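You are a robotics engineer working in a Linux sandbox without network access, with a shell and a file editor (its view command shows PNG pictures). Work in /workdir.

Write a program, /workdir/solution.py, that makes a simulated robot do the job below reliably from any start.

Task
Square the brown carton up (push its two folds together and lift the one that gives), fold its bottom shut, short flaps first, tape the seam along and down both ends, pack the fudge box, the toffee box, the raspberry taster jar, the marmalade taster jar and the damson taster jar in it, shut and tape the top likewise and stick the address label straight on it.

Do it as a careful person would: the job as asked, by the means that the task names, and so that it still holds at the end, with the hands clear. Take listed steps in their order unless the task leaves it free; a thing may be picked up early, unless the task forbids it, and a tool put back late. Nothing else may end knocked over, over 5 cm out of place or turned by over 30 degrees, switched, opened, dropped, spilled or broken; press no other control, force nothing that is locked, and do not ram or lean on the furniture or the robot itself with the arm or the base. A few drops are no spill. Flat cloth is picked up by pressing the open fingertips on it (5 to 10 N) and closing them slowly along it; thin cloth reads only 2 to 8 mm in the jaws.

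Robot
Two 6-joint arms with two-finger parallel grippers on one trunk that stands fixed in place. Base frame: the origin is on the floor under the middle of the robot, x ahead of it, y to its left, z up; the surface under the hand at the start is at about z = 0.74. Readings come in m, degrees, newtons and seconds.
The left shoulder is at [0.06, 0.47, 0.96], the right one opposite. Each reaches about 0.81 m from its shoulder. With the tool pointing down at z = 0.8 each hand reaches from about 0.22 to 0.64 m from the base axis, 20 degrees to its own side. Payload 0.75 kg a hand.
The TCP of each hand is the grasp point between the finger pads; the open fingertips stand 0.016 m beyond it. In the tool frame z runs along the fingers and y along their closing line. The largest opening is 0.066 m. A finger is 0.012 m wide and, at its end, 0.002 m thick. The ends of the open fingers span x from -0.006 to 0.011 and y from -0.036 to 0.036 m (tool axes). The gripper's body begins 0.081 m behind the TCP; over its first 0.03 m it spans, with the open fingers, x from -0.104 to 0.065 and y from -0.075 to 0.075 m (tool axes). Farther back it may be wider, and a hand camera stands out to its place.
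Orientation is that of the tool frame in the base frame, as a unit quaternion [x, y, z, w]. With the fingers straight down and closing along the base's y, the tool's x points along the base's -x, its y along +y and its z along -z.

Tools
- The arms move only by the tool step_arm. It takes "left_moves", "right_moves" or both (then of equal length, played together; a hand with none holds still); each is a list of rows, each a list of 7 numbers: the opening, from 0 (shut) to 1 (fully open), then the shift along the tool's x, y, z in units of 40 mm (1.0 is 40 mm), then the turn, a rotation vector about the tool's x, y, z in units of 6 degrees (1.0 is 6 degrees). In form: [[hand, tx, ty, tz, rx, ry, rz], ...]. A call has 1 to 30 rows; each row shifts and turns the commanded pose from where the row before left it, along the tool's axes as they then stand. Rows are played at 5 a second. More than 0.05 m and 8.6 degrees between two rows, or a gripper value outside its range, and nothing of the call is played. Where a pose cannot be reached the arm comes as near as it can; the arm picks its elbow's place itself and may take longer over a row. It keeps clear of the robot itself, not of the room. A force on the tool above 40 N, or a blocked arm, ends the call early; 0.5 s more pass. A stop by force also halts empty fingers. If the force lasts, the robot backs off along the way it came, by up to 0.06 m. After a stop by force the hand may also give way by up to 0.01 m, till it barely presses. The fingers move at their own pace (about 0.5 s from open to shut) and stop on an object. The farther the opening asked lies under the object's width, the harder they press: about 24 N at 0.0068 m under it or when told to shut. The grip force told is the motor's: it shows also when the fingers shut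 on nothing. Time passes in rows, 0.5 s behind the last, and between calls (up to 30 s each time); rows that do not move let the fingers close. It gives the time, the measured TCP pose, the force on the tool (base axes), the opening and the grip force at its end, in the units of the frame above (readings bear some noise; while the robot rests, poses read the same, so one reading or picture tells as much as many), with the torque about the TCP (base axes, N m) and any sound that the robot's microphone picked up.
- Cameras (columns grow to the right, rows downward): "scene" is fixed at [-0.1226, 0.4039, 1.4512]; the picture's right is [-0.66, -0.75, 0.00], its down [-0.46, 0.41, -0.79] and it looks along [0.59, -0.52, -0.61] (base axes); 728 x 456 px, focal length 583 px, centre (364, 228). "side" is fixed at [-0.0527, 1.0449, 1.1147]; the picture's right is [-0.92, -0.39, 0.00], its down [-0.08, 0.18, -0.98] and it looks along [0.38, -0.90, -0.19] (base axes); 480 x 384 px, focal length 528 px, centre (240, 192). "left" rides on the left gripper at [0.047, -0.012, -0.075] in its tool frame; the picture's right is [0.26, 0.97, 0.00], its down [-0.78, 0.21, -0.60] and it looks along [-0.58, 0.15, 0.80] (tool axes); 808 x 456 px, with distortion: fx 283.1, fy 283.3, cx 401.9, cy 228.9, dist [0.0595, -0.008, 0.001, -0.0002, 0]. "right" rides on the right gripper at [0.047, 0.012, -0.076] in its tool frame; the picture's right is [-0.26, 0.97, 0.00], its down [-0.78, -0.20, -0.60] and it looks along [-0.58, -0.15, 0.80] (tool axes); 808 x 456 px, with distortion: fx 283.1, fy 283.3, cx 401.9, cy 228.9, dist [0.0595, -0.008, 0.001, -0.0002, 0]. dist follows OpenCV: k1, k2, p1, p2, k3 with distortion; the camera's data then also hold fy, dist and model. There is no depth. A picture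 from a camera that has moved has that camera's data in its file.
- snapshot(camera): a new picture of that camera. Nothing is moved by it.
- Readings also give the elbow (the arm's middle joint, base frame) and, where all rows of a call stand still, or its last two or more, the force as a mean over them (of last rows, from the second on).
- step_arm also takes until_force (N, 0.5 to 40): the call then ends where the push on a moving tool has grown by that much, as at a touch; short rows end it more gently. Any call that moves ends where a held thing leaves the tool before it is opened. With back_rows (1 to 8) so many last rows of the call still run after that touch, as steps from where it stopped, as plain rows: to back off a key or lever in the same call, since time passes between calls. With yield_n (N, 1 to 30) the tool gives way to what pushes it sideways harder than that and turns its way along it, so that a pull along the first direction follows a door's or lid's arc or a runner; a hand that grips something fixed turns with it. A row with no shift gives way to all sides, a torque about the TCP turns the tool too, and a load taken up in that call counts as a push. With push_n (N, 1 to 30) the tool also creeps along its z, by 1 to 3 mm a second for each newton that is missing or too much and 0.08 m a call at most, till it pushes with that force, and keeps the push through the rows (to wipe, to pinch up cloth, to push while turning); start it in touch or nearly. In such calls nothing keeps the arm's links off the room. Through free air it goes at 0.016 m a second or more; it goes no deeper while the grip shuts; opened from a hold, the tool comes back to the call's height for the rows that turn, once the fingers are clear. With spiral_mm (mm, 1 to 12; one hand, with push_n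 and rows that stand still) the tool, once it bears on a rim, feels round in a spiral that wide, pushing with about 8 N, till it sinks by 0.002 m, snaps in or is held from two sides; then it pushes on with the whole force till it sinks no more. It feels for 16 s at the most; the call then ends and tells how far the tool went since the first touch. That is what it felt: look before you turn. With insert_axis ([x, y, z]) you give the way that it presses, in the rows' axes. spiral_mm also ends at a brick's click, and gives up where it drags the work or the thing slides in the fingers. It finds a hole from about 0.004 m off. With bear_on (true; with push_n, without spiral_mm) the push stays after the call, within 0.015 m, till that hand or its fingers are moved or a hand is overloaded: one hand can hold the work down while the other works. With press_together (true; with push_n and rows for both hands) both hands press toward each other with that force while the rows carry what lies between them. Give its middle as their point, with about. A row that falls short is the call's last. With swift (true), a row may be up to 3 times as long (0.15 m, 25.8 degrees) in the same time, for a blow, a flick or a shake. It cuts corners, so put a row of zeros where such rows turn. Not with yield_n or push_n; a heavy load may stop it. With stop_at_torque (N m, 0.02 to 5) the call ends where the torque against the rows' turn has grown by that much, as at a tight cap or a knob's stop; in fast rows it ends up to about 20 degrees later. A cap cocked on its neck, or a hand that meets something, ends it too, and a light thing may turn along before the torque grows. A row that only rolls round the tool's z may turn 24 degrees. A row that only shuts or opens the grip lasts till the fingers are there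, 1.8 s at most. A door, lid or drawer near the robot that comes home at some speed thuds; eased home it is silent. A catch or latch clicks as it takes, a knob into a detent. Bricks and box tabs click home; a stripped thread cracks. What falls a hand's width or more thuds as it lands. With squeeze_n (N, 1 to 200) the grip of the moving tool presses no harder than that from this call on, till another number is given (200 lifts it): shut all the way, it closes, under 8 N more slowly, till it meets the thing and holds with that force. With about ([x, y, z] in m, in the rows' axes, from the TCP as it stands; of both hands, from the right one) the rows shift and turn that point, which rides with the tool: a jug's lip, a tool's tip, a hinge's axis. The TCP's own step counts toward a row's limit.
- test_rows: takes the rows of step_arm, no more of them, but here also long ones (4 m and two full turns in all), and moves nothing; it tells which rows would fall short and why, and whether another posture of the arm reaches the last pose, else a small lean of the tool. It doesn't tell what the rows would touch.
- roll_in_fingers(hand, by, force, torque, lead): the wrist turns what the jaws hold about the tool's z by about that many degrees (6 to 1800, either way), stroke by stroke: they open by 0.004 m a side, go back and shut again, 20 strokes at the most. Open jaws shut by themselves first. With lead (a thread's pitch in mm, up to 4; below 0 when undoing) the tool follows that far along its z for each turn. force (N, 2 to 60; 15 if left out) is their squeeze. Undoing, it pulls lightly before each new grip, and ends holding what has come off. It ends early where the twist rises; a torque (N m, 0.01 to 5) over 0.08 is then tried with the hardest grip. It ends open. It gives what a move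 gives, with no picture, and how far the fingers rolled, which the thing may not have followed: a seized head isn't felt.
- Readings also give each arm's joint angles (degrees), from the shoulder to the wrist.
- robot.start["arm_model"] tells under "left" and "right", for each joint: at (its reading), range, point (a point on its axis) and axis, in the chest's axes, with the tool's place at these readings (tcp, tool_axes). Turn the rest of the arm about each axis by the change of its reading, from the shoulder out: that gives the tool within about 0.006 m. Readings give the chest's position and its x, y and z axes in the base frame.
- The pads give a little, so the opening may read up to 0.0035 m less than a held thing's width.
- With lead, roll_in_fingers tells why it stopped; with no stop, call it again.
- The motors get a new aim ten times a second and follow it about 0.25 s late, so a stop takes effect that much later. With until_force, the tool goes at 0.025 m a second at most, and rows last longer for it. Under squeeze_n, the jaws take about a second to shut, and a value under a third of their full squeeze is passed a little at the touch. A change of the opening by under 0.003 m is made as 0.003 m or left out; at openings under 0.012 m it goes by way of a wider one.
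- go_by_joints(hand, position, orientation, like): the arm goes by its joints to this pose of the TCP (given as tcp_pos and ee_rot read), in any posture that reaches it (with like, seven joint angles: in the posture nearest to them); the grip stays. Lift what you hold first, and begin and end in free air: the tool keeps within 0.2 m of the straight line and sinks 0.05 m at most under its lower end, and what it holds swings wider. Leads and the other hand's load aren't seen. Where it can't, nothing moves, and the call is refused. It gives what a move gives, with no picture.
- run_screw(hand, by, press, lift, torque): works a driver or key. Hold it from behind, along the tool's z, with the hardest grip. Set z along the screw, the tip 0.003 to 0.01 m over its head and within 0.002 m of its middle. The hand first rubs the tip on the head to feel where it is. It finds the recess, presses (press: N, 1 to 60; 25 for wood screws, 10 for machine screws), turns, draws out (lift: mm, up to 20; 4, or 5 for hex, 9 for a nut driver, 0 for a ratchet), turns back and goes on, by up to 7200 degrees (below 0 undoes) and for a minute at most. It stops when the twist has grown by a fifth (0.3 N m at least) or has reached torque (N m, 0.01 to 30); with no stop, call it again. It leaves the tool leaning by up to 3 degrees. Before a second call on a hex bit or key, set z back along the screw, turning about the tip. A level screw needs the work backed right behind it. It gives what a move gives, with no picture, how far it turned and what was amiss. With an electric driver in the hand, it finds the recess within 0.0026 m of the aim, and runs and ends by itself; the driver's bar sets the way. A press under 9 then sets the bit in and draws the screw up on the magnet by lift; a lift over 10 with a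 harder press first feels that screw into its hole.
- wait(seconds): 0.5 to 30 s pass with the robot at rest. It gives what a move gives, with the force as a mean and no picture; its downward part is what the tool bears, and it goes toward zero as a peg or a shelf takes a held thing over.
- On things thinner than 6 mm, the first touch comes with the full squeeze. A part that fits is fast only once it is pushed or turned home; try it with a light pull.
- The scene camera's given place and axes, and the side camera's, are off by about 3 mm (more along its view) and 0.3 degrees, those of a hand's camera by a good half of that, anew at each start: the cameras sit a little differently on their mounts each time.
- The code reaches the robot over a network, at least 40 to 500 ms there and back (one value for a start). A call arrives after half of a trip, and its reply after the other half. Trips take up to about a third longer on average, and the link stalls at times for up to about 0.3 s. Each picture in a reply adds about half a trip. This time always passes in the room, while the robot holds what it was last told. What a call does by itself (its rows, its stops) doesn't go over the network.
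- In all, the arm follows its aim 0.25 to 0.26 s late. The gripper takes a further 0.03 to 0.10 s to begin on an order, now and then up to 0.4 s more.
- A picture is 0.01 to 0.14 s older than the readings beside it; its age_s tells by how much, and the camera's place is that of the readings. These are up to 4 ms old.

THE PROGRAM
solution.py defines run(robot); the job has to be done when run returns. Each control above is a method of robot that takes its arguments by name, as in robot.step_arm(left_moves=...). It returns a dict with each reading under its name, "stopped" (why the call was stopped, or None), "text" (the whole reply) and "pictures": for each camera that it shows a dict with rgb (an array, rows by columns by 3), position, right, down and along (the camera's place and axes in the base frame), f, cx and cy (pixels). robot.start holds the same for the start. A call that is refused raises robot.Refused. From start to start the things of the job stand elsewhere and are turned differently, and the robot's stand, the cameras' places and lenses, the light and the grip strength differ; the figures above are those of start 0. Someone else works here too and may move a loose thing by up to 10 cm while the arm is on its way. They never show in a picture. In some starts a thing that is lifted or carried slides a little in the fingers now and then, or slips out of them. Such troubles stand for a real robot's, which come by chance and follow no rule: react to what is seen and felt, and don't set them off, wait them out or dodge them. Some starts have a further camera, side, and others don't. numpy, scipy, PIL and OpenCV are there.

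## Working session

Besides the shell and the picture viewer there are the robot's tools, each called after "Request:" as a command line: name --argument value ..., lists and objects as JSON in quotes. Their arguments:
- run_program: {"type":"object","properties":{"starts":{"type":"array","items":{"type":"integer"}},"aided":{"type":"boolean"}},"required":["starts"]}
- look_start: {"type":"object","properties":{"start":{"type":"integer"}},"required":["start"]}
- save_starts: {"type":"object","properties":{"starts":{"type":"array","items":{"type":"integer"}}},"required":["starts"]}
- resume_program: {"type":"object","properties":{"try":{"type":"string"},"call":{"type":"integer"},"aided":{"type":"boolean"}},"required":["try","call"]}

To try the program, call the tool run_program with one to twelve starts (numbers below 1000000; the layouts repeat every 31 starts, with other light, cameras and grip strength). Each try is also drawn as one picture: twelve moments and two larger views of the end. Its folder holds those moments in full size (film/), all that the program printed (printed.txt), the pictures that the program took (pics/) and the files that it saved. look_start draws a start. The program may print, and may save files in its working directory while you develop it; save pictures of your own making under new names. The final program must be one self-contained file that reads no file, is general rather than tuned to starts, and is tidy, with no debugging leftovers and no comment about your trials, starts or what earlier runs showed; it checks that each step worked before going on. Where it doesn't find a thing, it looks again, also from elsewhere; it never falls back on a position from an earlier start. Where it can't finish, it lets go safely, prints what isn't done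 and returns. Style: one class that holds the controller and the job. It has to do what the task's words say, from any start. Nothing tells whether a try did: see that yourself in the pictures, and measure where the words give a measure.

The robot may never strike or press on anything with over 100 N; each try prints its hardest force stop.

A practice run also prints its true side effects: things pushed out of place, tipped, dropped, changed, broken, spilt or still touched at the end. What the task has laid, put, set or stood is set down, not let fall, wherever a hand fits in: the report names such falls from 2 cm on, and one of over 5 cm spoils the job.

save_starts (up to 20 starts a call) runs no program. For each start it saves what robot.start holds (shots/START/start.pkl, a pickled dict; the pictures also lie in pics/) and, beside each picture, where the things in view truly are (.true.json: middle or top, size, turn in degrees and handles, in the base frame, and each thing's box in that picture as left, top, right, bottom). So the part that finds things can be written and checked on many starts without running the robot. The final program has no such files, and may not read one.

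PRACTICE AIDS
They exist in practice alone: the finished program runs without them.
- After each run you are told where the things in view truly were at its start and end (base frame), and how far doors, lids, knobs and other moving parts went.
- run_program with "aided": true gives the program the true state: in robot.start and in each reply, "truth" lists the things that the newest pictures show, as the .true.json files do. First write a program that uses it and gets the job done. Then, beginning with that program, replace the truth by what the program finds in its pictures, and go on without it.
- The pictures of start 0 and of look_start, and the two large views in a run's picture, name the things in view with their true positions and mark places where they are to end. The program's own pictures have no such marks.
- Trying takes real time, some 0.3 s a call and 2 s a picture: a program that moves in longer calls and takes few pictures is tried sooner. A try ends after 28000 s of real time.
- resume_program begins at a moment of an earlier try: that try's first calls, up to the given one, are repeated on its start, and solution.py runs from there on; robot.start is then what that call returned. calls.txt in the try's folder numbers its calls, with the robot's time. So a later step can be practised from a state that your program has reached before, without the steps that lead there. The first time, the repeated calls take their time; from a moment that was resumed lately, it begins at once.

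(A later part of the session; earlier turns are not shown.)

Request:
run_program --starts '[55,37,8,27,2,19,14,11]' --aided true

```text
start 55: the program ran to its end; ended at 865 s after 475 calls; force stops 1, the hardest at 42 N; side effects: none; picture: runs/074_start55/film.png
truly, at the start (base frame, m): brown carton middle [0.429, -0.097, 0.742], turned -80.0 degrees; fudge box middle [0.605, 0.041, 0.754], turned 86.0 degrees; brown carton inside top [0.385, -0.105, 0.818], turned -80.0 degrees; toffee box middle [0.625, -0.209, 0.757], turned -74.0 degrees; raspberry taster jar middle [0.295, 0.045, 0.761], turned 66.0 degrees; marmalade taster jar middle [0.401, 0.104, 0.761], turned -61.0 degrees; damson taster jar middle [0.416, 0.194, 0.761], turned -57.0 degrees; address label middle [0.596, 0.173, 0.815], turned -88.0 degrees; brown carton left bottom flap middle [0.34, -0.082, 0.748], turned to 0.0 degrees (shut 90.0, open 0.0); brown carton front bottom flap middle [0.341, -0.112, 0.742], turned to 0.0 degrees (shut 90.0, open 0.0); brown carton left wall middle [0.424, -0.067, 0.748], turned to 2.0 degrees (shut 90.0, open 0.0); brown carton left top flap middle [0.507, -0.053, 0.748], turned to 0.0 degrees (shut 90.0, open 0.0); brown carton back bottom flap middle [0.367, -0.26, 0.751], turned to 0.0 degrees (shut 90.0, open 0.0); label feeder middle [0.622, 0.174, 0.777], turned -88.0 degrees; brown carton front top flap middle [0.516, -0.081, 0.742], turned to 0.0 degrees (shut 90.0, open 0.0); brown carton back wall middle [0.455, -0.244, 0.751], turned to 178.0 degrees (shut 90.0, open 0.0)
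truly, at the end (base frame, m): brown carton middle [0.331, -0.14, 0.866], turned -42.0 degrees; fudge box middle [0.593, -0.317, 0.754], turned 45.0 degrees; brown carton inside top [0.382, -0.083, 0.911], turned -42.0 degrees; toffee box middle [0.57, -0.201, 0.757], turned -71.0 degrees; raspberry taster jar middle [0.293, 0.401, 0.761], turned 66.0 degrees; marmalade taster jar middle [0.355, 0.46, 0.761], turned -60.0 degrees; damson taster jar middle [0.411, 0.401, 0.761], turned -58.0 degrees; address label middle [0.596, 0.173, 0.815], turned -88.0 degrees; brown carton left bottom flap middle [0.332, -0.04, 0.913], turned to 90.0 degrees (shut 90.0, open 0.0); brown carton front bottom flap middle [0.357, -0.112, 0.917], turned to 90.1 degrees (shut 90.0, open 0.0); brown carton back bottom flap middle [0.412, -0.058, 0.917], turned to 90.3 degrees (shut 90.0, open 0.0); brown carton left wall middle [0.305, -0.014, 0.866], turned to 87.6 degrees (shut 90.0, open 0.0); brown carton right bottom flap middle [0.437, -0.13, 0.913], turned to 90.0 degrees (shut 90.0, open 0.0); brown carton back wall middle [0.438, -0.029, 0.866], turned to 92.4 degrees (shut 90.0, open 0.0); brown carton right wall middle [0.464, -0.156, 0.866], turned to 87.6 degrees (shut 90.0, open 0.0); brown carton left top flap middle [0.305, -0.014, 0.782], turned to 0.0 degrees (shut 90.0, open 0.0)
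truly, parts that move: brown carton left bottom flap turns from 90 (shut) to 0 (open) degrees: 0 at the start, 0 to 136.9 on the way, 90 at the end; brown carton front bottom flap turns from 90 (shut) to 0 (open) degrees: 0 at the start, -1.1 to 90.3 on the way, 90.1 at the end; brown carton left wall turns from 90 (shut) to 0 (open) degrees: 2 at the start, 2 to 135 on the way, 87.6 at the end; brown carton left top flap turns from 90 (shut) to 0 (open) degrees: 0 at the start, 0 to 0 on the way, 0 at the end; brown carton back bottom flap turns from 90 (shut) to 0 (open) degrees: 0 at the start, -0.7 to 90.3 on the way, 90.3 at the end; brown carton front top flap turns from 90 (shut) to 0 (open) degrees: 0 at the start, -0.1 to 1.2 on the way, 1.2 at the end; brown carton back wall turns from 90 (shut) to 0 (open) degrees: 178 at the start, 45 to 178 on the way, 92.4 at the end; brown carton right wall turns from 90 (shut) to 0 (open) degrees: 2 at the start, 2 to 135 on the way, 87.6 at the end
Mishap: the tape does not hold the flaps.
Mishap: stopped in row 2 (left hand): the force on the tool passed its limit at 42 N (the readings are from after the stop); the commanded pose is now the measured one.
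failed 4 bent flaps Mishap('the flaps do not stand upright')

start 37: the program ran to its end; ended at 756 s after 452 calls; force stops 2, the hardest at 47 N; side effects: jam carton front bottom is still touched; picture: runs/074_start37/film.png
truly, at the start (base frame, m): brown carton middle [0.37, -0.18, 0.742], turned -74.0 degrees; fudge box middle [0.633, -0.191, 0.754], turned -104.0 degrees; brown carton inside top [0.327, -0.193, 0.818], turned -74.0 degrees; toffee box middle [0.603, -0.333, 0.757], turned 76.0 degrees; raspberry taster jar middle [0.302, 0.016, 0.761], turned -47.0 degrees; marmalade taster jar middle [0.463, 0.094, 0.761], turned -13.0 degrees; damson taster jar middle [0.452, 0.02, 0.761], turned 124.0 degrees; address label middle [0.575, 0.012, 0.815], turned -122.0 degrees; brown carton back wall middle [0.412, -0.324, 0.751], turned to 178.0 degrees (shut 90.0, open 0.0); brown carton back bottom flap middle [0.327, -0.349, 0.751], turned to 0.0 degrees (shut 90.0, open 0.0); brown carton right wall middle [0.421, -0.353, 0.744], turned to 2.0 degrees (shut 90.0, open 0.0); brown carton right bottom flap middle [0.339, -0.377, 0.744], turned to -0.0 degrees (shut 90.0, open 0.0); brown carton back top flap middle [0.498, -0.299, 0.751], turned to 0.0 degrees (shut 90.0, open 0.0); brown carton front bottom flap middle [0.285, -0.205, 0.742], turned to 0.0 degrees (shut 90.0, open 0.0); brown carton left wall middle [0.361, -0.151, 0.748], turned to 2.0 degrees (shut 90.0, open 0.0); brown carton left top flap middle [0.443, -0.127, 0.748], turned to 0.0 degrees (shut 90.0, open 0.0)
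truly, at the end (base frame, m): brown carton middle [0.303, -0.158, 0.866], turned -41.0 degrees; fudge box middle [0.58, -0.226, 0.754], turned -105.0 degrees; brown carton inside top [0.353, -0.1, 0.911], turned -41.0 degrees; toffee box middle [0.603, -0.333, 0.757], turned 76.0 degrees; raspberry taster jar middle [0.309, 0.397, 0.761], turned -47.0 degrees; marmalade taster jar middle [0.474, 0.393, 0.761], turned -12.0 degrees; damson taster jar middle [0.548, 0.134, 0.761], turned 124.0 degrees; address label middle [0.575, 0.012, 0.815], turned -122.0 degrees; brown carton back bottom flap middle [0.383, -0.075, 0.917], turned to 90.3 degrees (shut 90.0, open 0.0); brown carton left bottom flap middle [0.302, -0.058, 0.913], turned to 90.0 degrees (shut 90.0, open 0.0); brown carton front bottom flap middle [0.328, -0.129, 0.917], turned to 90.1 degrees (shut 90.0, open 0.0); brown carton right bottom flap middle [0.408, -0.145, 0.913], turned to 90.0 degrees (shut 90.0, open 0.0); brown carton back wall middle [0.407, -0.046, 0.866], turned to 92.4 degrees (shut 90.0, open 0.0); brown carton left wall middle [0.274, -0.032, 0.866], turned to 87.6 degrees (shut 90.0, open 0.0); brown carton right wall middle [0.437, -0.171, 0.866], turned to 87.6 degrees (shut 90.0, open 0.0); brown carton back top flap middle [0.408, -0.045, 0.778], turned to -1.8 degrees (shut 90.0, open 0.0)
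truly, parts that move: brown carton back wall turns from 90 (shut) to 0 (open) degrees: 178 at the start, 45 to 178 on the way, 92.4 at the end; brown carton back bottom flap turns from 90 (shut) to 0 (open) degrees: 0 at the start, 0 to 90.3 on the way, 90.3 at the end; brown carton right wall turns from 90 (shut) to 0 (open) degrees: 2 at the start, 2 to 135 on the way, 87.6 at the end; brown carton right bottom flap turns from 90 (shut) to 0 (open) degrees: -0 at the start, -0 to 130.6 on the way, 90 at the end; brown carton back top flap turns from 90 (shut) to 0 (open) degrees: 0 at the start, -2.9 to 8.2 on the way, -1.8 at the end; brown carton front bottom flap turns from 90 (shut) to 0 (open) degrees: 0 at the start, -0.7 to 90.3 on the way, 90.1 at the end; brown carton left wall turns from 90 (shut) to 0 (open) degrees: 2 at the start, 2 to 135 on the way, 87.6 at the end; brown carton left top flap turns from 90 (shut) to 0 (open) degrees: 0 at the start, 0 to 0 on the way, -0 at the end
Mishap: the tape does not hold the flaps.
Mishap: stopped in row 4 (right hand): the force on the tool passed its limit at 42 N (the readings are from after the stop) (hand on the other arm); the commanded pose is now the measured one.
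failed 4 taped Mishap('stopped in row 2 (right hand): the force on the tool passed its limit at 47 N (the readings are from after the stop) (hand on the other arm); the commanded pose is now the measured one')

start 8: the program ran to its end; ended at 358 s after 361 calls; force stops 0; side effects: none; picture: runs/074_start8/film.png
truly, at the start (base frame, m): brown carton middle [0.491, -0.102, 0.742], turned -88.0 degrees; fudge box middle [0.676, -0.127, 0.754], turned -109.0 degrees; brown carton inside top [0.446, -0.104, 0.818], turned -88.0 degrees; toffee box middle [0.67, -0.25, 0.757], turned 108.0 degrees; raspberry taster jar middle [0.348, 0.058, 0.761], turned -88.0 degrees; marmalade taster jar middle [0.504, 0.062, 0.761], turned -6.0 degrees; damson taster jar middle [0.478, 0.146, 0.761], turned -21.0 degrees; address label middle [0.647, 0.103, 0.815], turned -129.0 degrees; brown carton back bottom flap middle [0.408, -0.255, 0.751], turned to 0.0 degrees (shut 90.0, open 0.0); brown carton back wall middle [0.497, -0.252, 0.751], turned to 178.0 degrees (shut 90.0, open 0.0); brown carton front bottom flap middle [0.402, -0.106, 0.742], turned to 0.0 degrees (shut 90.0, open 0.0); brown carton left bottom flap middle [0.405, -0.075, 0.748], turned to 0.0 degrees (shut 90.0, open 0.0); brown carton left wall middle [0.49, -0.072, 0.748], turned to 2.0 degrees (shut 90.0, open 0.0); brown carton back top flap middle [0.586, -0.248, 0.751], turned to 0.0 degrees (shut 90.0, open 0.0); red tape gun middle [0.496, -0.433, 0.769], turned 1.0 degrees; brown carton front top flap middle [0.58, -0.098, 0.742], turned to 0.0 degrees (shut 90.0, open 0.0)
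truly, at the end (base frame, m): brown carton middle [0.491, -0.102, 0.742], turned -88.0 degrees; fudge box middle [0.676, -0.127, 0.754], turned -109.0 degrees; brown carton inside top [0.446, -0.104, 0.818], turned -88.0 degrees; toffee box middle [0.67, -0.25, 0.757], turned 108.0 degrees; raspberry taster jar middle [0.348, 0.058, 0.761], turned -88.0 degrees; marmalade taster jar middle [0.504, 0.062, 0.761], turned -6.0 degrees; damson taster jar middle [0.478, 0.146, 0.761], turned -21.0 degrees; address label middle [0.647, 0.103, 0.815], turned -129.0 degrees; brown carton left bottom flap middle [0.405, -0.075, 0.748], turned to 0.0 degrees (shut 90.0, open 0.0); brown carton front bottom flap middle [0.402, -0.106, 0.742], turned to 0.0 degrees (shut 90.0, open 0.0); brown carton left wall middle [0.49, -0.072, 0.748], turned to 2.0 degrees (shut 90.0, open 0.0); brown carton left top flap middle [0.575, -0.068, 0.748], turned to 0.0 degrees (shut 90.0, open 0.0); brown carton front top flap middle [0.58, -0.098, 0.742], turned to 0.0 degrees (shut 90.0, open 0.0); label feeder middle [0.668, 0.087, 0.777], turned -129.0 degrees; brown carton back bottom flap middle [0.408, -0.255, 0.751], turned to 0.0 degrees (shut 90.0, open 0.0); teal t-shirt middle [0.659, 0.361, 0.775], its own corners (two of the hem, then the upper outer ends) [[0.683, 0.301, 0.741], [0.636, 0.352, 0.741], [0.67, 0.467, 0.741], [0.698, 0.386, 0.741]], the middle of its top edge [0.68, 0.377, 0.817], 17% lying open
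truly, parts that move: brown carton back bottom flap turns from 90 (shut) to 0 (open) degrees: 0 at the start, 0 to 0 on the way, 0 at the end; brown carton back wall turns from 90 (shut) to 0 (open) degrees: 178 at the start, 178 to 178 on the way, 178 at the end; brown carton front bottom flap turns from 90 (shut) to 0 (open) degrees: 0 at the start, 0 to 0 on the way, 0 at the end; brown carton left bottom flap turns from 90 (shut) to 0 (open) degrees: 0 at the start, 0 to 0 on the way, 0 at the end; brown carton left wall turns from 90 (shut) to 0 (open) degrees: 2 at the start, 2 to 2 on the way, 2 at the end; brown carton back top flap turns from 90 (shut) to 0 (open) degrees: 0 at the start, 0 to 0 on the way, 0 at the end; brown carton front top flap turns from 90 (shut) to 0 (open) degrees: 0 at the start, 0 to 0 on the way, 0 at the end; brown carton left top flap turns from 90 (shut) to 0 (open) degrees: 0 at the start, 0 to 0 on the way, 0 at the end
Mishap: the raspberry taster jar does not stay where it is.
Mishap: the raspberry taster jar does not stay where it is.
Mishap: the raspberry taster jar does not stay where it is.
Mishap: the raspberry taster jar does not stay where it is.
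Mishap: the raspberry taster jar does not stay where it is.
Mishap: the raspberry taster jar does not stay where it is.
Mishap: the raspberry taster jar does not stay where it is.
failed 1  Stop('too many mishaps')

start 27: the program ran to its end; ended at 687 s after 443 calls; force stops 1, the hardest at 41 N; side effects: none; picture: runs/074_start27/film.png
truly, at the start (base frame, m): brown carton middle [0.326, -0.117, 0.742], turned -106.0 degrees; fudge box middle [0.552, -0.199, 0.754], turned -88.0 degrees; brown carton inside top [0.283, -0.105, 0.818], turned -106.0 degrees; toffee box middle [0.593, -0.299, 0.757], turned 91.0 degrees; raspberry taster jar middle [0.342, 0.103, 0.761], turned -155.0 degrees; marmalade taster jar middle [0.504, -0.027, 0.761], turned 48.0 degrees; damson taster jar middle [0.421, 0.128, 0.761], turned -72.0 degrees; address label middle [0.622, -0.056, 0.815], turned -77.0 degrees; brown carton back top flap middle [0.37, -0.285, 0.751], turned to 0.0 degrees (shut 90.0, open 0.0); brown carton back wall middle [0.285, -0.261, 0.751], turned to 178.0 degrees (shut 90.0, open 0.0); brown carton front top flap middle [0.411, -0.141, 0.742], turned to 0.0 degrees (shut 90.0, open 0.0); brown carton left top flap middle [0.416, -0.111, 0.748], turned to 0.0 degrees (shut 90.0, open 0.0); brown carton right top flap middle [0.358, -0.313, 0.744], turned to -0.0 degrees (shut 90.0, open 0.0); brown carton left wall middle [0.334, -0.088, 0.748], turned to 2.0 degrees (shut 90.0, open 0.0); brown carton right wall middle [0.276, -0.29, 0.744], turned to 2.0 degrees (shut 90.0, open 0.0); brown carton back bottom flap middle [0.199, -0.237, 0.751], turned to 0.0 degrees (shut 90.0, open 0.0)
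truly, at the end (base frame, m): brown carton middle [0.331, -0.138, 0.866], turned -43.0 degrees; fudge box middle [0.552, -0.199, 0.754], turned -88.0 degrees; brown carton inside top [0.383, -0.081, 0.911], turned -43.0 degrees; toffee box middle [0.593, -0.299, 0.757], turned 91.0 degrees; raspberry taster jar middle [0.349, 0.396, 0.761], turned -156.0 degrees; marmalade taster jar middle [0.55, 0.134, 0.761], turned 33.0 degrees; damson taster jar middle [0.429, 0.395, 0.761], turned -77.0 degrees; address label middle [0.622, -0.056, 0.815], turned -77.0 degrees; brown carton left bottom flap middle [0.334, -0.038, 0.913], turned to 90.0 degrees (shut 90.0, open 0.0); brown carton front bottom flap middle [0.357, -0.11, 0.917], turned to 90.2 degrees (shut 90.0, open 0.0); brown carton back bottom flap middle [0.414, -0.057, 0.917], turned to 90.3 degrees (shut 90.0, open 0.0); brown carton left wall middle [0.307, -0.011, 0.866], turned to 87.5 degrees (shut 90.0, open 0.0); brown carton right bottom flap middle [0.437, -0.129, 0.913], turned to 90.0 degrees (shut 90.0, open 0.0); brown carton back wall middle [0.44, -0.029, 0.866], turned to 92.5 degrees (shut 90.0, open 0.0); brown carton right wall middle [0.464, -0.156, 0.866], turned to 87.5 degrees (shut 90.0, open 0.0); brown carton left top flap middle [0.308, -0.011, 0.782], turned to 0.0 degrees (shut 90.0, open 0.0)
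truly, parts that move: brown carton back top flap turns from 90 (shut) to 0 (open) degrees: 0 at the start, -0.7 to 7.8 on the way, 1.7 at the end; brown carton back wall turns from 90 (shut) to 0 (open) degrees: 178 at the start, 45 to 178 on the way, 92.5 at the end; brown carton front top flap turns from 90 (shut) to 0 (open) degrees: 0 at the start, -2 to 4.1 on the way, 1.5 at the end; brown carton left top flap turns from 90 (shut) to 0 (open) degrees: 0 at the start, 0 to 0 on the way, 0 at the end; brown carton right top flap turns from 90 (shut) to 0 (open) degrees: -0 at the start, -0 to -0 on the way, 0 at the end; brown carton left wall turns from 90 (shut) to 0 (open) degrees: 2 at the start, 2 to 135 on the way, 87.5 at the end; brown carton right wall turns from 90 (shut) to 0 (open) degrees: 2 at the start, 2 to 135 on the way, 87.5 at the end; brown carton back bottom flap turns from 90 (shut) to 0 (open) degrees: 0 at the start, -1.5 to 90.3 on the way, 90.3 at the end
Mishap: the tape does not hold the flaps.
Mishap: stopped in row 4 (right hand): the force on the tool passed its limit at 41 N (the readings are from after the stop) (hand on the other arm); the commanded pose is now the measured one.
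failed 4 bent flaps Mishap('the flaps do not stand upright')

start 2: the program ran to its end; ended at 746 s after 429 calls; force stops 0; side effects: none; picture: runs/074_start2/film.png
truly, at the start (base frame, m): brown carton middle [0.398, -0.192, 0.742], turned -98.0 degrees; fudge box middle [0.617, -0.263, 0.754], turned 44.0 degrees; brown carton inside top [0.353, -0.186, 0.818], turned -98.0 degrees; toffee box middle [0.592, -0.37, 0.757], turned -54.0 degrees; raspberry taster jar middle [0.479, -0.002, 0.761], turned -43.0 degrees; marmalade taster jar middle [0.286, 0.096, 0.761], turned 138.0 degrees; damson taster jar middle [0.589, 0.068, 0.761], turned 134.0 degrees; address label middle [0.602, -0.049, 0.815], turned -91.0 degrees; brown carton back wall middle [0.376, -0.34, 0.751], turned to 178.0 degrees (shut 90.0, open 0.0); brown carton back bottom flap middle [0.288, -0.328, 0.751], turned to 0.0 degrees (shut 90.0, open 0.0); brown carton left wall middle [0.402, -0.162, 0.748], turned to 2.0 degrees (shut 90.0, open 0.0); brown carton back top flap middle [0.464, -0.353, 0.751], turned to 0.0 degrees (shut 90.0, open 0.0); brown carton front bottom flap middle [0.31, -0.179, 0.742], turned to 0.0 degrees (shut 90.0, open 0.0); brown carton left bottom flap middle [0.318, -0.15, 0.748], turned to 0.0 degrees (shut 90.0, open 0.0); brown carton front top flap middle [0.486, -0.205, 0.742], turned to 0.0 degrees (shut 90.0, open 0.0); brown carton left top flap middle [0.486, -0.174, 0.748], turned to 0.0 degrees (shut 90.0, open 0.0)
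truly, at the end (base frame, m): brown carton middle [0.301, -0.165, 0.866], turned -43.0 degrees; fudge box middle [0.617, -0.263, 0.754], turned 44.0 degrees; brown carton inside top [0.353, -0.108, 0.911], turned -43.0 degrees; toffee box middle [0.592, -0.37, 0.757], turned -54.0 degrees; raspberry taster jar middle [0.555, 0.141, 0.761], turned -73.0 degrees; marmalade taster jar middle [0.294, 0.397, 0.761], turned 137.0 degrees; damson taster jar middle [0.5, 0.396, 0.761], turned 129.0 degrees; address label middle [0.602, -0.049, 0.815], turned -91.0 degrees; brown carton left bottom flap middle [0.303, -0.065, 0.913], turned to 90.0 degrees (shut 90.0, open 0.0); brown carton front bottom flap middle [0.327, -0.137, 0.917], turned to 90.3 degrees (shut 90.0, open 0.0); brown carton back bottom flap middle [0.383, -0.084, 0.917], turned to 90.3 degrees (shut 90.0, open 0.0); brown carton left wall middle [0.276, -0.038, 0.866], turned to 87.7 degrees (shut 90.0, open 0.0); brown carton right bottom flap middle [0.407, -0.156, 0.913], turned to 90.0 degrees (shut 90.0, open 0.0); brown carton back wall middle [0.409, -0.056, 0.866], turned to 92.3 degrees (shut 90.0, open 0.0); brown carton right wall middle [0.434, -0.183, 0.866], turned to 87.7 degrees (shut 90.0, open 0.0); brown carton left top flap middle [0.276, -0.038, 0.782], turned to -0.0 degrees (shut 90.0, open 0.0)
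truly, parts that move: brown carton back wall turns from 90 (shut) to 0 (open) degrees: 178 at the start, 45 to 178 on the way, 92.3 at the end; brown carton back bottom flap turns from 90 (shut) to 0 (open) degrees: 0 at the start, -1.2 to 90.3 on the way, 90.3 at the end; brown carton left wall turns from 90 (shut) to 0 (open) degrees: 2 at the start, 2 to 135 on the way, 87.7 at the end; brown carton back top flap turns from 90 (shut) to 0 (open) degrees: 0 at the start, 0 to 5.6 on the way, 5.6 at the end; brown carton front bottom flap turns from 90 (shut) to 0 (open) degrees: 0 at the start, -1.5 to 90.4 on the way, 90.3 at the end; brown carton left bottom flap turns from 90 (shut) to 0 (open) degrees: 0 at the start, 0 to 138.2 on the way, 90 at the end; brown carton front top flap turns from 90 (shut) to 0 (open) degrees: 0 at the start, -1.8 to 2 on the way, 2 at the end; brown carton left top flap turns from 90 (shut) to 0 (open) degrees: 0 at the start, 0 to 0 on the way, -0 at the end
Mishap: the tape does not hold the flaps.
Mishap: the flaps do not stand upright.
failed 4 bent flaps Mishap('the flaps do not stand upright')

start 19: the program ran to its end; ended at 752 s after 544 calls; force stops 2, the hardest at 43 N; side effects: jam carton front bottom is still touched; picture: runs/074_start19/film.png
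truly, at the start (base frame, m): brown carton middle [0.42, -0.065, 0.742], turned -90.0 degrees; fudge box middle [0.62, -0.063, 0.754], turned 171.0 degrees; brown carton inside top [0.375, -0.065, 0.818], turned -90.0 degrees; toffee box middle [0.596, -0.169, 0.757], turned -138.0 degrees; raspberry taster jar middle [0.36, 0.167, 0.761], turned 25.0 degrees; marmalade taster jar middle [0.46, 0.191, 0.761], turned -71.0 degrees; damson taster jar middle [0.551, 0.13, 0.761], turned 174.0 degrees; address label middle [0.63, 0.07, 0.815], turned -90.0 degrees; brown carton back wall middle [0.42, -0.215, 0.751], turned to 178.0 degrees (shut 90.0, open 0.0); brown carton back bottom flap middle [0.331, -0.215, 0.751], turned to 0.0 degrees (shut 90.0, open 0.0); brown carton back top flap middle [0.509, -0.215, 0.751], turned to 0.0 degrees (shut 90.0, open 0.0); brown carton left wall middle [0.42, -0.035, 0.748], turned to 2.0 degrees (shut 90.0, open 0.0); brown carton left bottom flap middle [0.335, -0.035, 0.748], turned to 0.0 degrees (shut 90.0, open 0.0); brown carton front bottom flap middle [0.331, -0.065, 0.742], turned to 0.0 degrees (shut 90.0, open 0.0); brown carton left top flap middle [0.505, -0.035, 0.748], turned to 0.0 degrees (shut 90.0, open 0.0); brown carton front top flap middle [0.509, -0.065, 0.742], turned to 0.0 degrees (shut 90.0, open 0.0)
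truly, at the end (base frame, m): brown carton middle [0.319, -0.146, 0.866], turned -41.0 degrees; fudge box middle [0.371, 0.598, 0.754], turned 180.0 degrees; brown carton inside top [0.37, -0.088, 0.911], turned -41.0 degrees; toffee box middle [0.371, 0.498, 0.757], turned -136.0 degrees; raspberry taster jar middle [0.354, 0.396, 0.761], turned 25.0 degrees; marmalade taster jar middle [0.434, 0.396, 0.761], turned -71.0 degrees; damson taster jar middle [0.553, 0.155, 0.761], turned 176.0 degrees; address label middle [0.63, 0.07, 0.815], turned -90.0 degrees; brown carton front bottom flap middle [0.345, -0.117, 0.917], turned to 90.1 degrees (shut 90.0, open 0.0); brown carton back bottom flap middle [0.399, -0.062, 0.917], turned to 90.3 degrees (shut 90.0, open 0.0); brown carton right bottom flap middle [0.425, -0.134, 0.913], turned to 90.0 degrees (shut 90.0, open 0.0); brown carton left bottom flap middle [0.319, -0.045, 0.913], turned to 90.0 degrees (shut 90.0, open 0.0); brown carton right wall middle [0.452, -0.16, 0.866], turned to 87.9 degrees (shut 90.0, open 0.0); brown carton back wall middle [0.424, -0.033, 0.866], turned to 92.1 degrees (shut 90.0, open 0.0); brown carton left wall middle [0.291, -0.019, 0.866], turned to 87.9 degrees (shut 90.0, open 0.0); brown carton front top flap middle [0.317, -0.148, 0.778], turned to -4.8 degrees (shut 90.0, open 0.0)
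truly, parts that move: brown carton back wall turns from 90 (shut) to 0 (open) degrees: 178 at the start, 45 to 178 on the way, 92.1 at the end; brown carton back bottom flap turns from 90 (shut) to 0 (open) degrees: 0 at the start, -1.5 to 90.3 on the way, 90.3 at the end; brown carton back top flap turns from 90 (shut) to 0 (open) degrees: 0 at the start, -0.1 to 5.7 on the way, 1.5 at the end; brown carton left wall turns from 90 (shut) to 0 (open) degrees: 2 at the start, 2 to 135 on the way, 87.9 at the end; brown carton left bottom flap turns from 90 (shut) to 0 (open) degrees: 0 at the start, 0 to 137.7 on the way, 90 at the end; brown carton front bottom flap turns from 90 (shut) to 0 (open) degrees: 0 at the start, -1.5 to 90.4 on the way, 90.1 at the end; brown carton left top flap turns from 90 (shut) to 0 (open) degrees: 0 at the start, 0 to 0 on the way, -0 at the end; brown carton front top flap turns from 90 (shut) to 0 (open) degrees: 0 at the start, -5 to 5.5 on the way, -4.8 at the end
Mishap: the tape does not hold the flaps.
Mishap: stopped in row 4 (right hand): the force on the tool passed its limit at 43 N (the readings are from after the stop); the commanded pose is now the measured one.
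failed 4 taped Mishap('stopped in row 4 (right hand): the force on the tool passed its limit at 41 N (the readings are from after the stop) (hand on the other arm); the commanded pose is now the measured one')

start 14: the program ran to its end; ended at 858 s after 573 calls; force stops 0; side effects: none; picture: runs/074_start14/film.png
truly, at the start (base frame, m): brown carton middle [0.467, -0.093, 0.742], turned -91.0 degrees; fudge box middle [0.694, -0.166, 0.754], turned 70.0 degrees; brown carton inside top [0.423, -0.092, 0.818], turned -91.0 degrees; toffee box middle [0.642, -0.285, 0.757], turned 157.0 degrees; raspberry taster jar middle [0.322, 0.182, 0.761], turned 172.0 degrees; marmalade taster jar middle [0.349, 0.082, 0.761], turned -84.0 degrees; damson taster jar middle [0.497, 0.165, 0.761], turned -164.0 degrees; address label middle [0.6, 0.072, 0.815], turned -77.0 degrees; brown carton back bottom flap middle [0.376, -0.241, 0.751], turned to 0.0 degrees (shut 90.0, open 0.0); brown carton back wall middle [0.465, -0.243, 0.751], turned to 178.0 degrees (shut 90.0, open 0.0); brown carton front bottom flap middle [0.379, -0.092, 0.742], turned to 0.0 degrees (shut 90.0, open 0.0); brown carton left bottom flap middle [0.383, -0.062, 0.748], turned to 0.0 degrees (shut 90.0, open 0.0); brown carton left wall middle [0.468, -0.063, 0.748], turned to 2.0 degrees (shut 90.0, open 0.0); brown carton back top flap middle [0.554, -0.244, 0.751], turned to 0.0 degrees (shut 90.0, open 0.0); brown carton front top flap middle [0.556, -0.094, 0.742], turned to 0.0 degrees (shut 90.0, open 0.0); brown carton left top flap middle [0.553, -0.064, 0.748], turned to 0.0 degrees (shut 90.0, open 0.0)
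truly, at the end (base frame, m): brown carton middle [0.334, -0.121, 0.866], turned -39.0 degrees; fudge box middle [0.602, -0.198, 0.754], turned 61.0 degrees; brown carton inside top [0.382, -0.061, 0.911], turned -39.0 degrees; toffee box middle [0.591, -0.292, 0.757], turned -179.0 degrees; raspberry taster jar middle [0.327, 0.402, 0.761], turned 172.0 degrees; marmalade taster jar middle [0.404, 0.404, 0.761], turned -83.0 degrees; damson taster jar middle [0.55, 0.223, 0.761], turned 61.0 degrees; address label middle [0.6, 0.072, 0.815], turned -77.0 degrees; brown carton left bottom flap middle [0.331, -0.021, 0.913], turned to 90.0 degrees (shut 90.0, open 0.0); brown carton front bottom flap middle [0.358, -0.091, 0.917], turned to 90.2 degrees (shut 90.0, open 0.0); brown carton back bottom flap middle [0.412, -0.035, 0.917], turned to 90.3 degrees (shut 90.0, open 0.0); brown carton left wall middle [0.302, 0.005, 0.866], turned to 87.6 degrees (shut 90.0, open 0.0); brown carton right bottom flap middle [0.439, -0.105, 0.913], turned to 90.0 degrees (shut 90.0, open 0.0); brown carton back wall middle [0.436, -0.005, 0.866], turned to 92.4 degrees (shut 90.0, open 0.0); brown carton right wall middle [0.468, -0.13, 0.866], turned to 87.6 degrees (shut 90.0, open 0.0); brown carton left top flap middle [0.302, 0.005, 0.782], turned to -1.0 degrees (shut 90.0, open 0.0)
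truly, parts that move: brown carton back bottom flap turns from 90 (shut) to 0 (open) degrees: 0 at the start, -0.5 to 90.4 on the way, 90.3 at the end; brown carton back wall turns from 90 (shut) to 0 (open) degrees: 178 at the start, 45 to 178 on the way, 92.4 at the end; brown carton front bottom flap turns from 90 (shut) to 0 (open) degrees: 0 at the start, -0.3 to 90.3 on the way, 90.2 at the end; brown carton left bottom flap turns from 90 (shut) to 0 (open) degrees: 0 at the start, 0 to 137 on the way, 90 at the end; brown carton left wall turns from 90 (shut) to 0 (open) degrees: 2 at the start, 2 to 135 on the way, 87.6 at the end; brown carton back top flap turns from 90 (shut) to 0 (open) degrees: 0 at the start, -0.8 to 4.7 on the way, 1.7 at the end; brown carton front top flap turns from 90 (shut) to 0 (open) degrees: 0 at the start, -1 to 1.7 on the way, -1 at the end; brown carton left top flap turns from 90 (shut) to 0 (open) degrees: 0 at the start, -1.2 to 0 on the way, -1 at the end
Mishap: the carton did not open.
Mishap: the tape does not hold the flaps.
Mishap: the flaps do not stand upright.
failed 4 bent flaps Mishap('the flaps do not stand upright')

start 11: the program ran to its end; ended at 731 s after 424 calls; force stops 2, the hardest at 54 N; side effects: jam carton back bottom is still touched; picture: runs/074_start11/film.png
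truly, at the start (base frame, m): brown carton middle [0.408, -0.081, 0.742], turned -83.0 degrees; fudge box middle [0.592, -0.122, 0.754], turned 19.0 degrees; brown carton inside top [0.364, -0.087, 0.818], turned -83.0 degrees; toffee box middle [0.61, -0.241, 0.757], turned 61.0 degrees; raspberry taster jar middle [0.316, 0.165, 0.761], turned 157.0 degrees; marmalade taster jar middle [0.491, 0.119, 0.761], turned -101.0 degrees; damson taster jar middle [0.355, 0.084, 0.761], turned -60.0 degrees; address label middle [0.56, 0.002, 0.815], turned -79.0 degrees; brown carton back bottom flap middle [0.34, -0.241, 0.751], turned to 0.0 degrees (shut 90.0, open 0.0); brown carton back wall middle [0.428, -0.23, 0.751], turned to 178.0 degrees (shut 90.0, open 0.0); brown carton right bottom flap middle [0.347, -0.27, 0.744], turned to -0.0 degrees (shut 90.0, open 0.0); brown carton right wall middle [0.432, -0.26, 0.744], turned to 2.0 degrees (shut 90.0, open 0.0); brown carton front bottom flap middle [0.32, -0.092, 0.742], turned to 0.0 degrees (shut 90.0, open 0.0); brown carton left bottom flap middle [0.32, -0.062, 0.748], turned to 0.0 degrees (shut 90.0, open 0.0); brown carton left wall middle [0.405, -0.051, 0.748], turned to 2.0 degrees (shut 90.0, open 0.0); brown carton back top flap middle [0.516, -0.218, 0.751], turned to 0.0 degrees (shut 90.0, open 0.0)
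truly, at the end (base frame, m): brown carton middle [0.314, -0.16, 0.866], turned -40.0 degrees; fudge box middle [0.628, -0.539, 0.754], turned 45.0 degrees; brown carton inside top [0.364, -0.101, 0.911], turned -40.0 degrees; toffee box middle [0.61, -0.241, 0.757], turned 61.0 degrees; raspberry taster jar middle [0.306, 0.397, 0.761], turned 157.0 degrees; marmalade taster jar middle [0.544, 0.179, 0.761], turned -101.0 degrees; damson taster jar middle [0.387, 0.396, 0.761], turned -60.0 degrees; address label middle [0.56, 0.002, 0.815], turned -79.0 degrees; brown carton back bottom flap middle [0.394, -0.076, 0.917], turned to 90.3 degrees (shut 90.0, open 0.0); brown carton front bottom flap middle [0.339, -0.131, 0.917], turned to 90.1 degrees (shut 90.0, open 0.0); brown carton left bottom flap middle [0.313, -0.06, 0.913], turned to 90.0 degrees (shut 90.0, open 0.0); brown carton right bottom flap middle [0.42, -0.147, 0.913], turned to 90.0 degrees (shut 90.0, open 0.0); brown carton back wall middle [0.418, -0.047, 0.866], turned to 92.4 degrees (shut 90.0, open 0.0); brown carton left wall middle [0.285, -0.034, 0.866], turned to 87.6 degrees (shut 90.0, open 0.0); brown carton right wall middle [0.448, -0.172, 0.866], turned to 87.6 degrees (shut 90.0, open 0.0); brown carton back top flap middle [0.419, -0.046, 0.778], turned to -2.1 degrees (shut 90.0, open 0.0)
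truly, parts that move: brown carton back bottom flap turns from 90 (shut) to 0 (open) degrees: 0 at the start, -0.8 to 90.3 on the way, 90.3 at the end; brown carton back wall turns from 90 (shut) to 0 (open) degrees: 178 at the start, 45 to 178 on the way, 92.4 at the end; brown carton right bottom flap turns from 90 (shut) to 0 (open) degrees: -0 at the start, -0 to 133.8 on the way, 90 at the end; brown carton right wall turns from 90 (shut) to 0 (open) degrees: 2 at the start, 2 to 135 on the way, 87.6 at the end; brown carton front bottom flap turns from 90 (shut) to 0 (open) degrees: 0 at the start, -0.8 to 90.3 on the way, 90.1 at the end; brown carton left bottom flap turns from 90 (shut) to 0 (open) degrees: 0 at the start, 0 to 137.4 on the way, 90 at the end; brown carton left wall turns from 90 (shut) to 0 (open) degrees: 2 at the start, 2 to 135 on the way, 87.6 at the end; brown carton back top flap turns from 90 (shut) to 0 (open) degrees: 0 at the start, -2.9 to 4.5 on the way, -2.1 at the end
Mishap: the tape does not hold the flaps.
Mishap: stopped in row 2 (left hand): the force on the tool passed its limit at 42 N (the readings are from after the stop) (hand on the other arm); the commanded pose is now the measured one.
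failed 4 taped Mishap('stopped in row 2 (left hand): the force on the tool passed its limit at 54 N (the readings are from after the stop) (hand on the other arm); the commanded pose is now the measured one')
```

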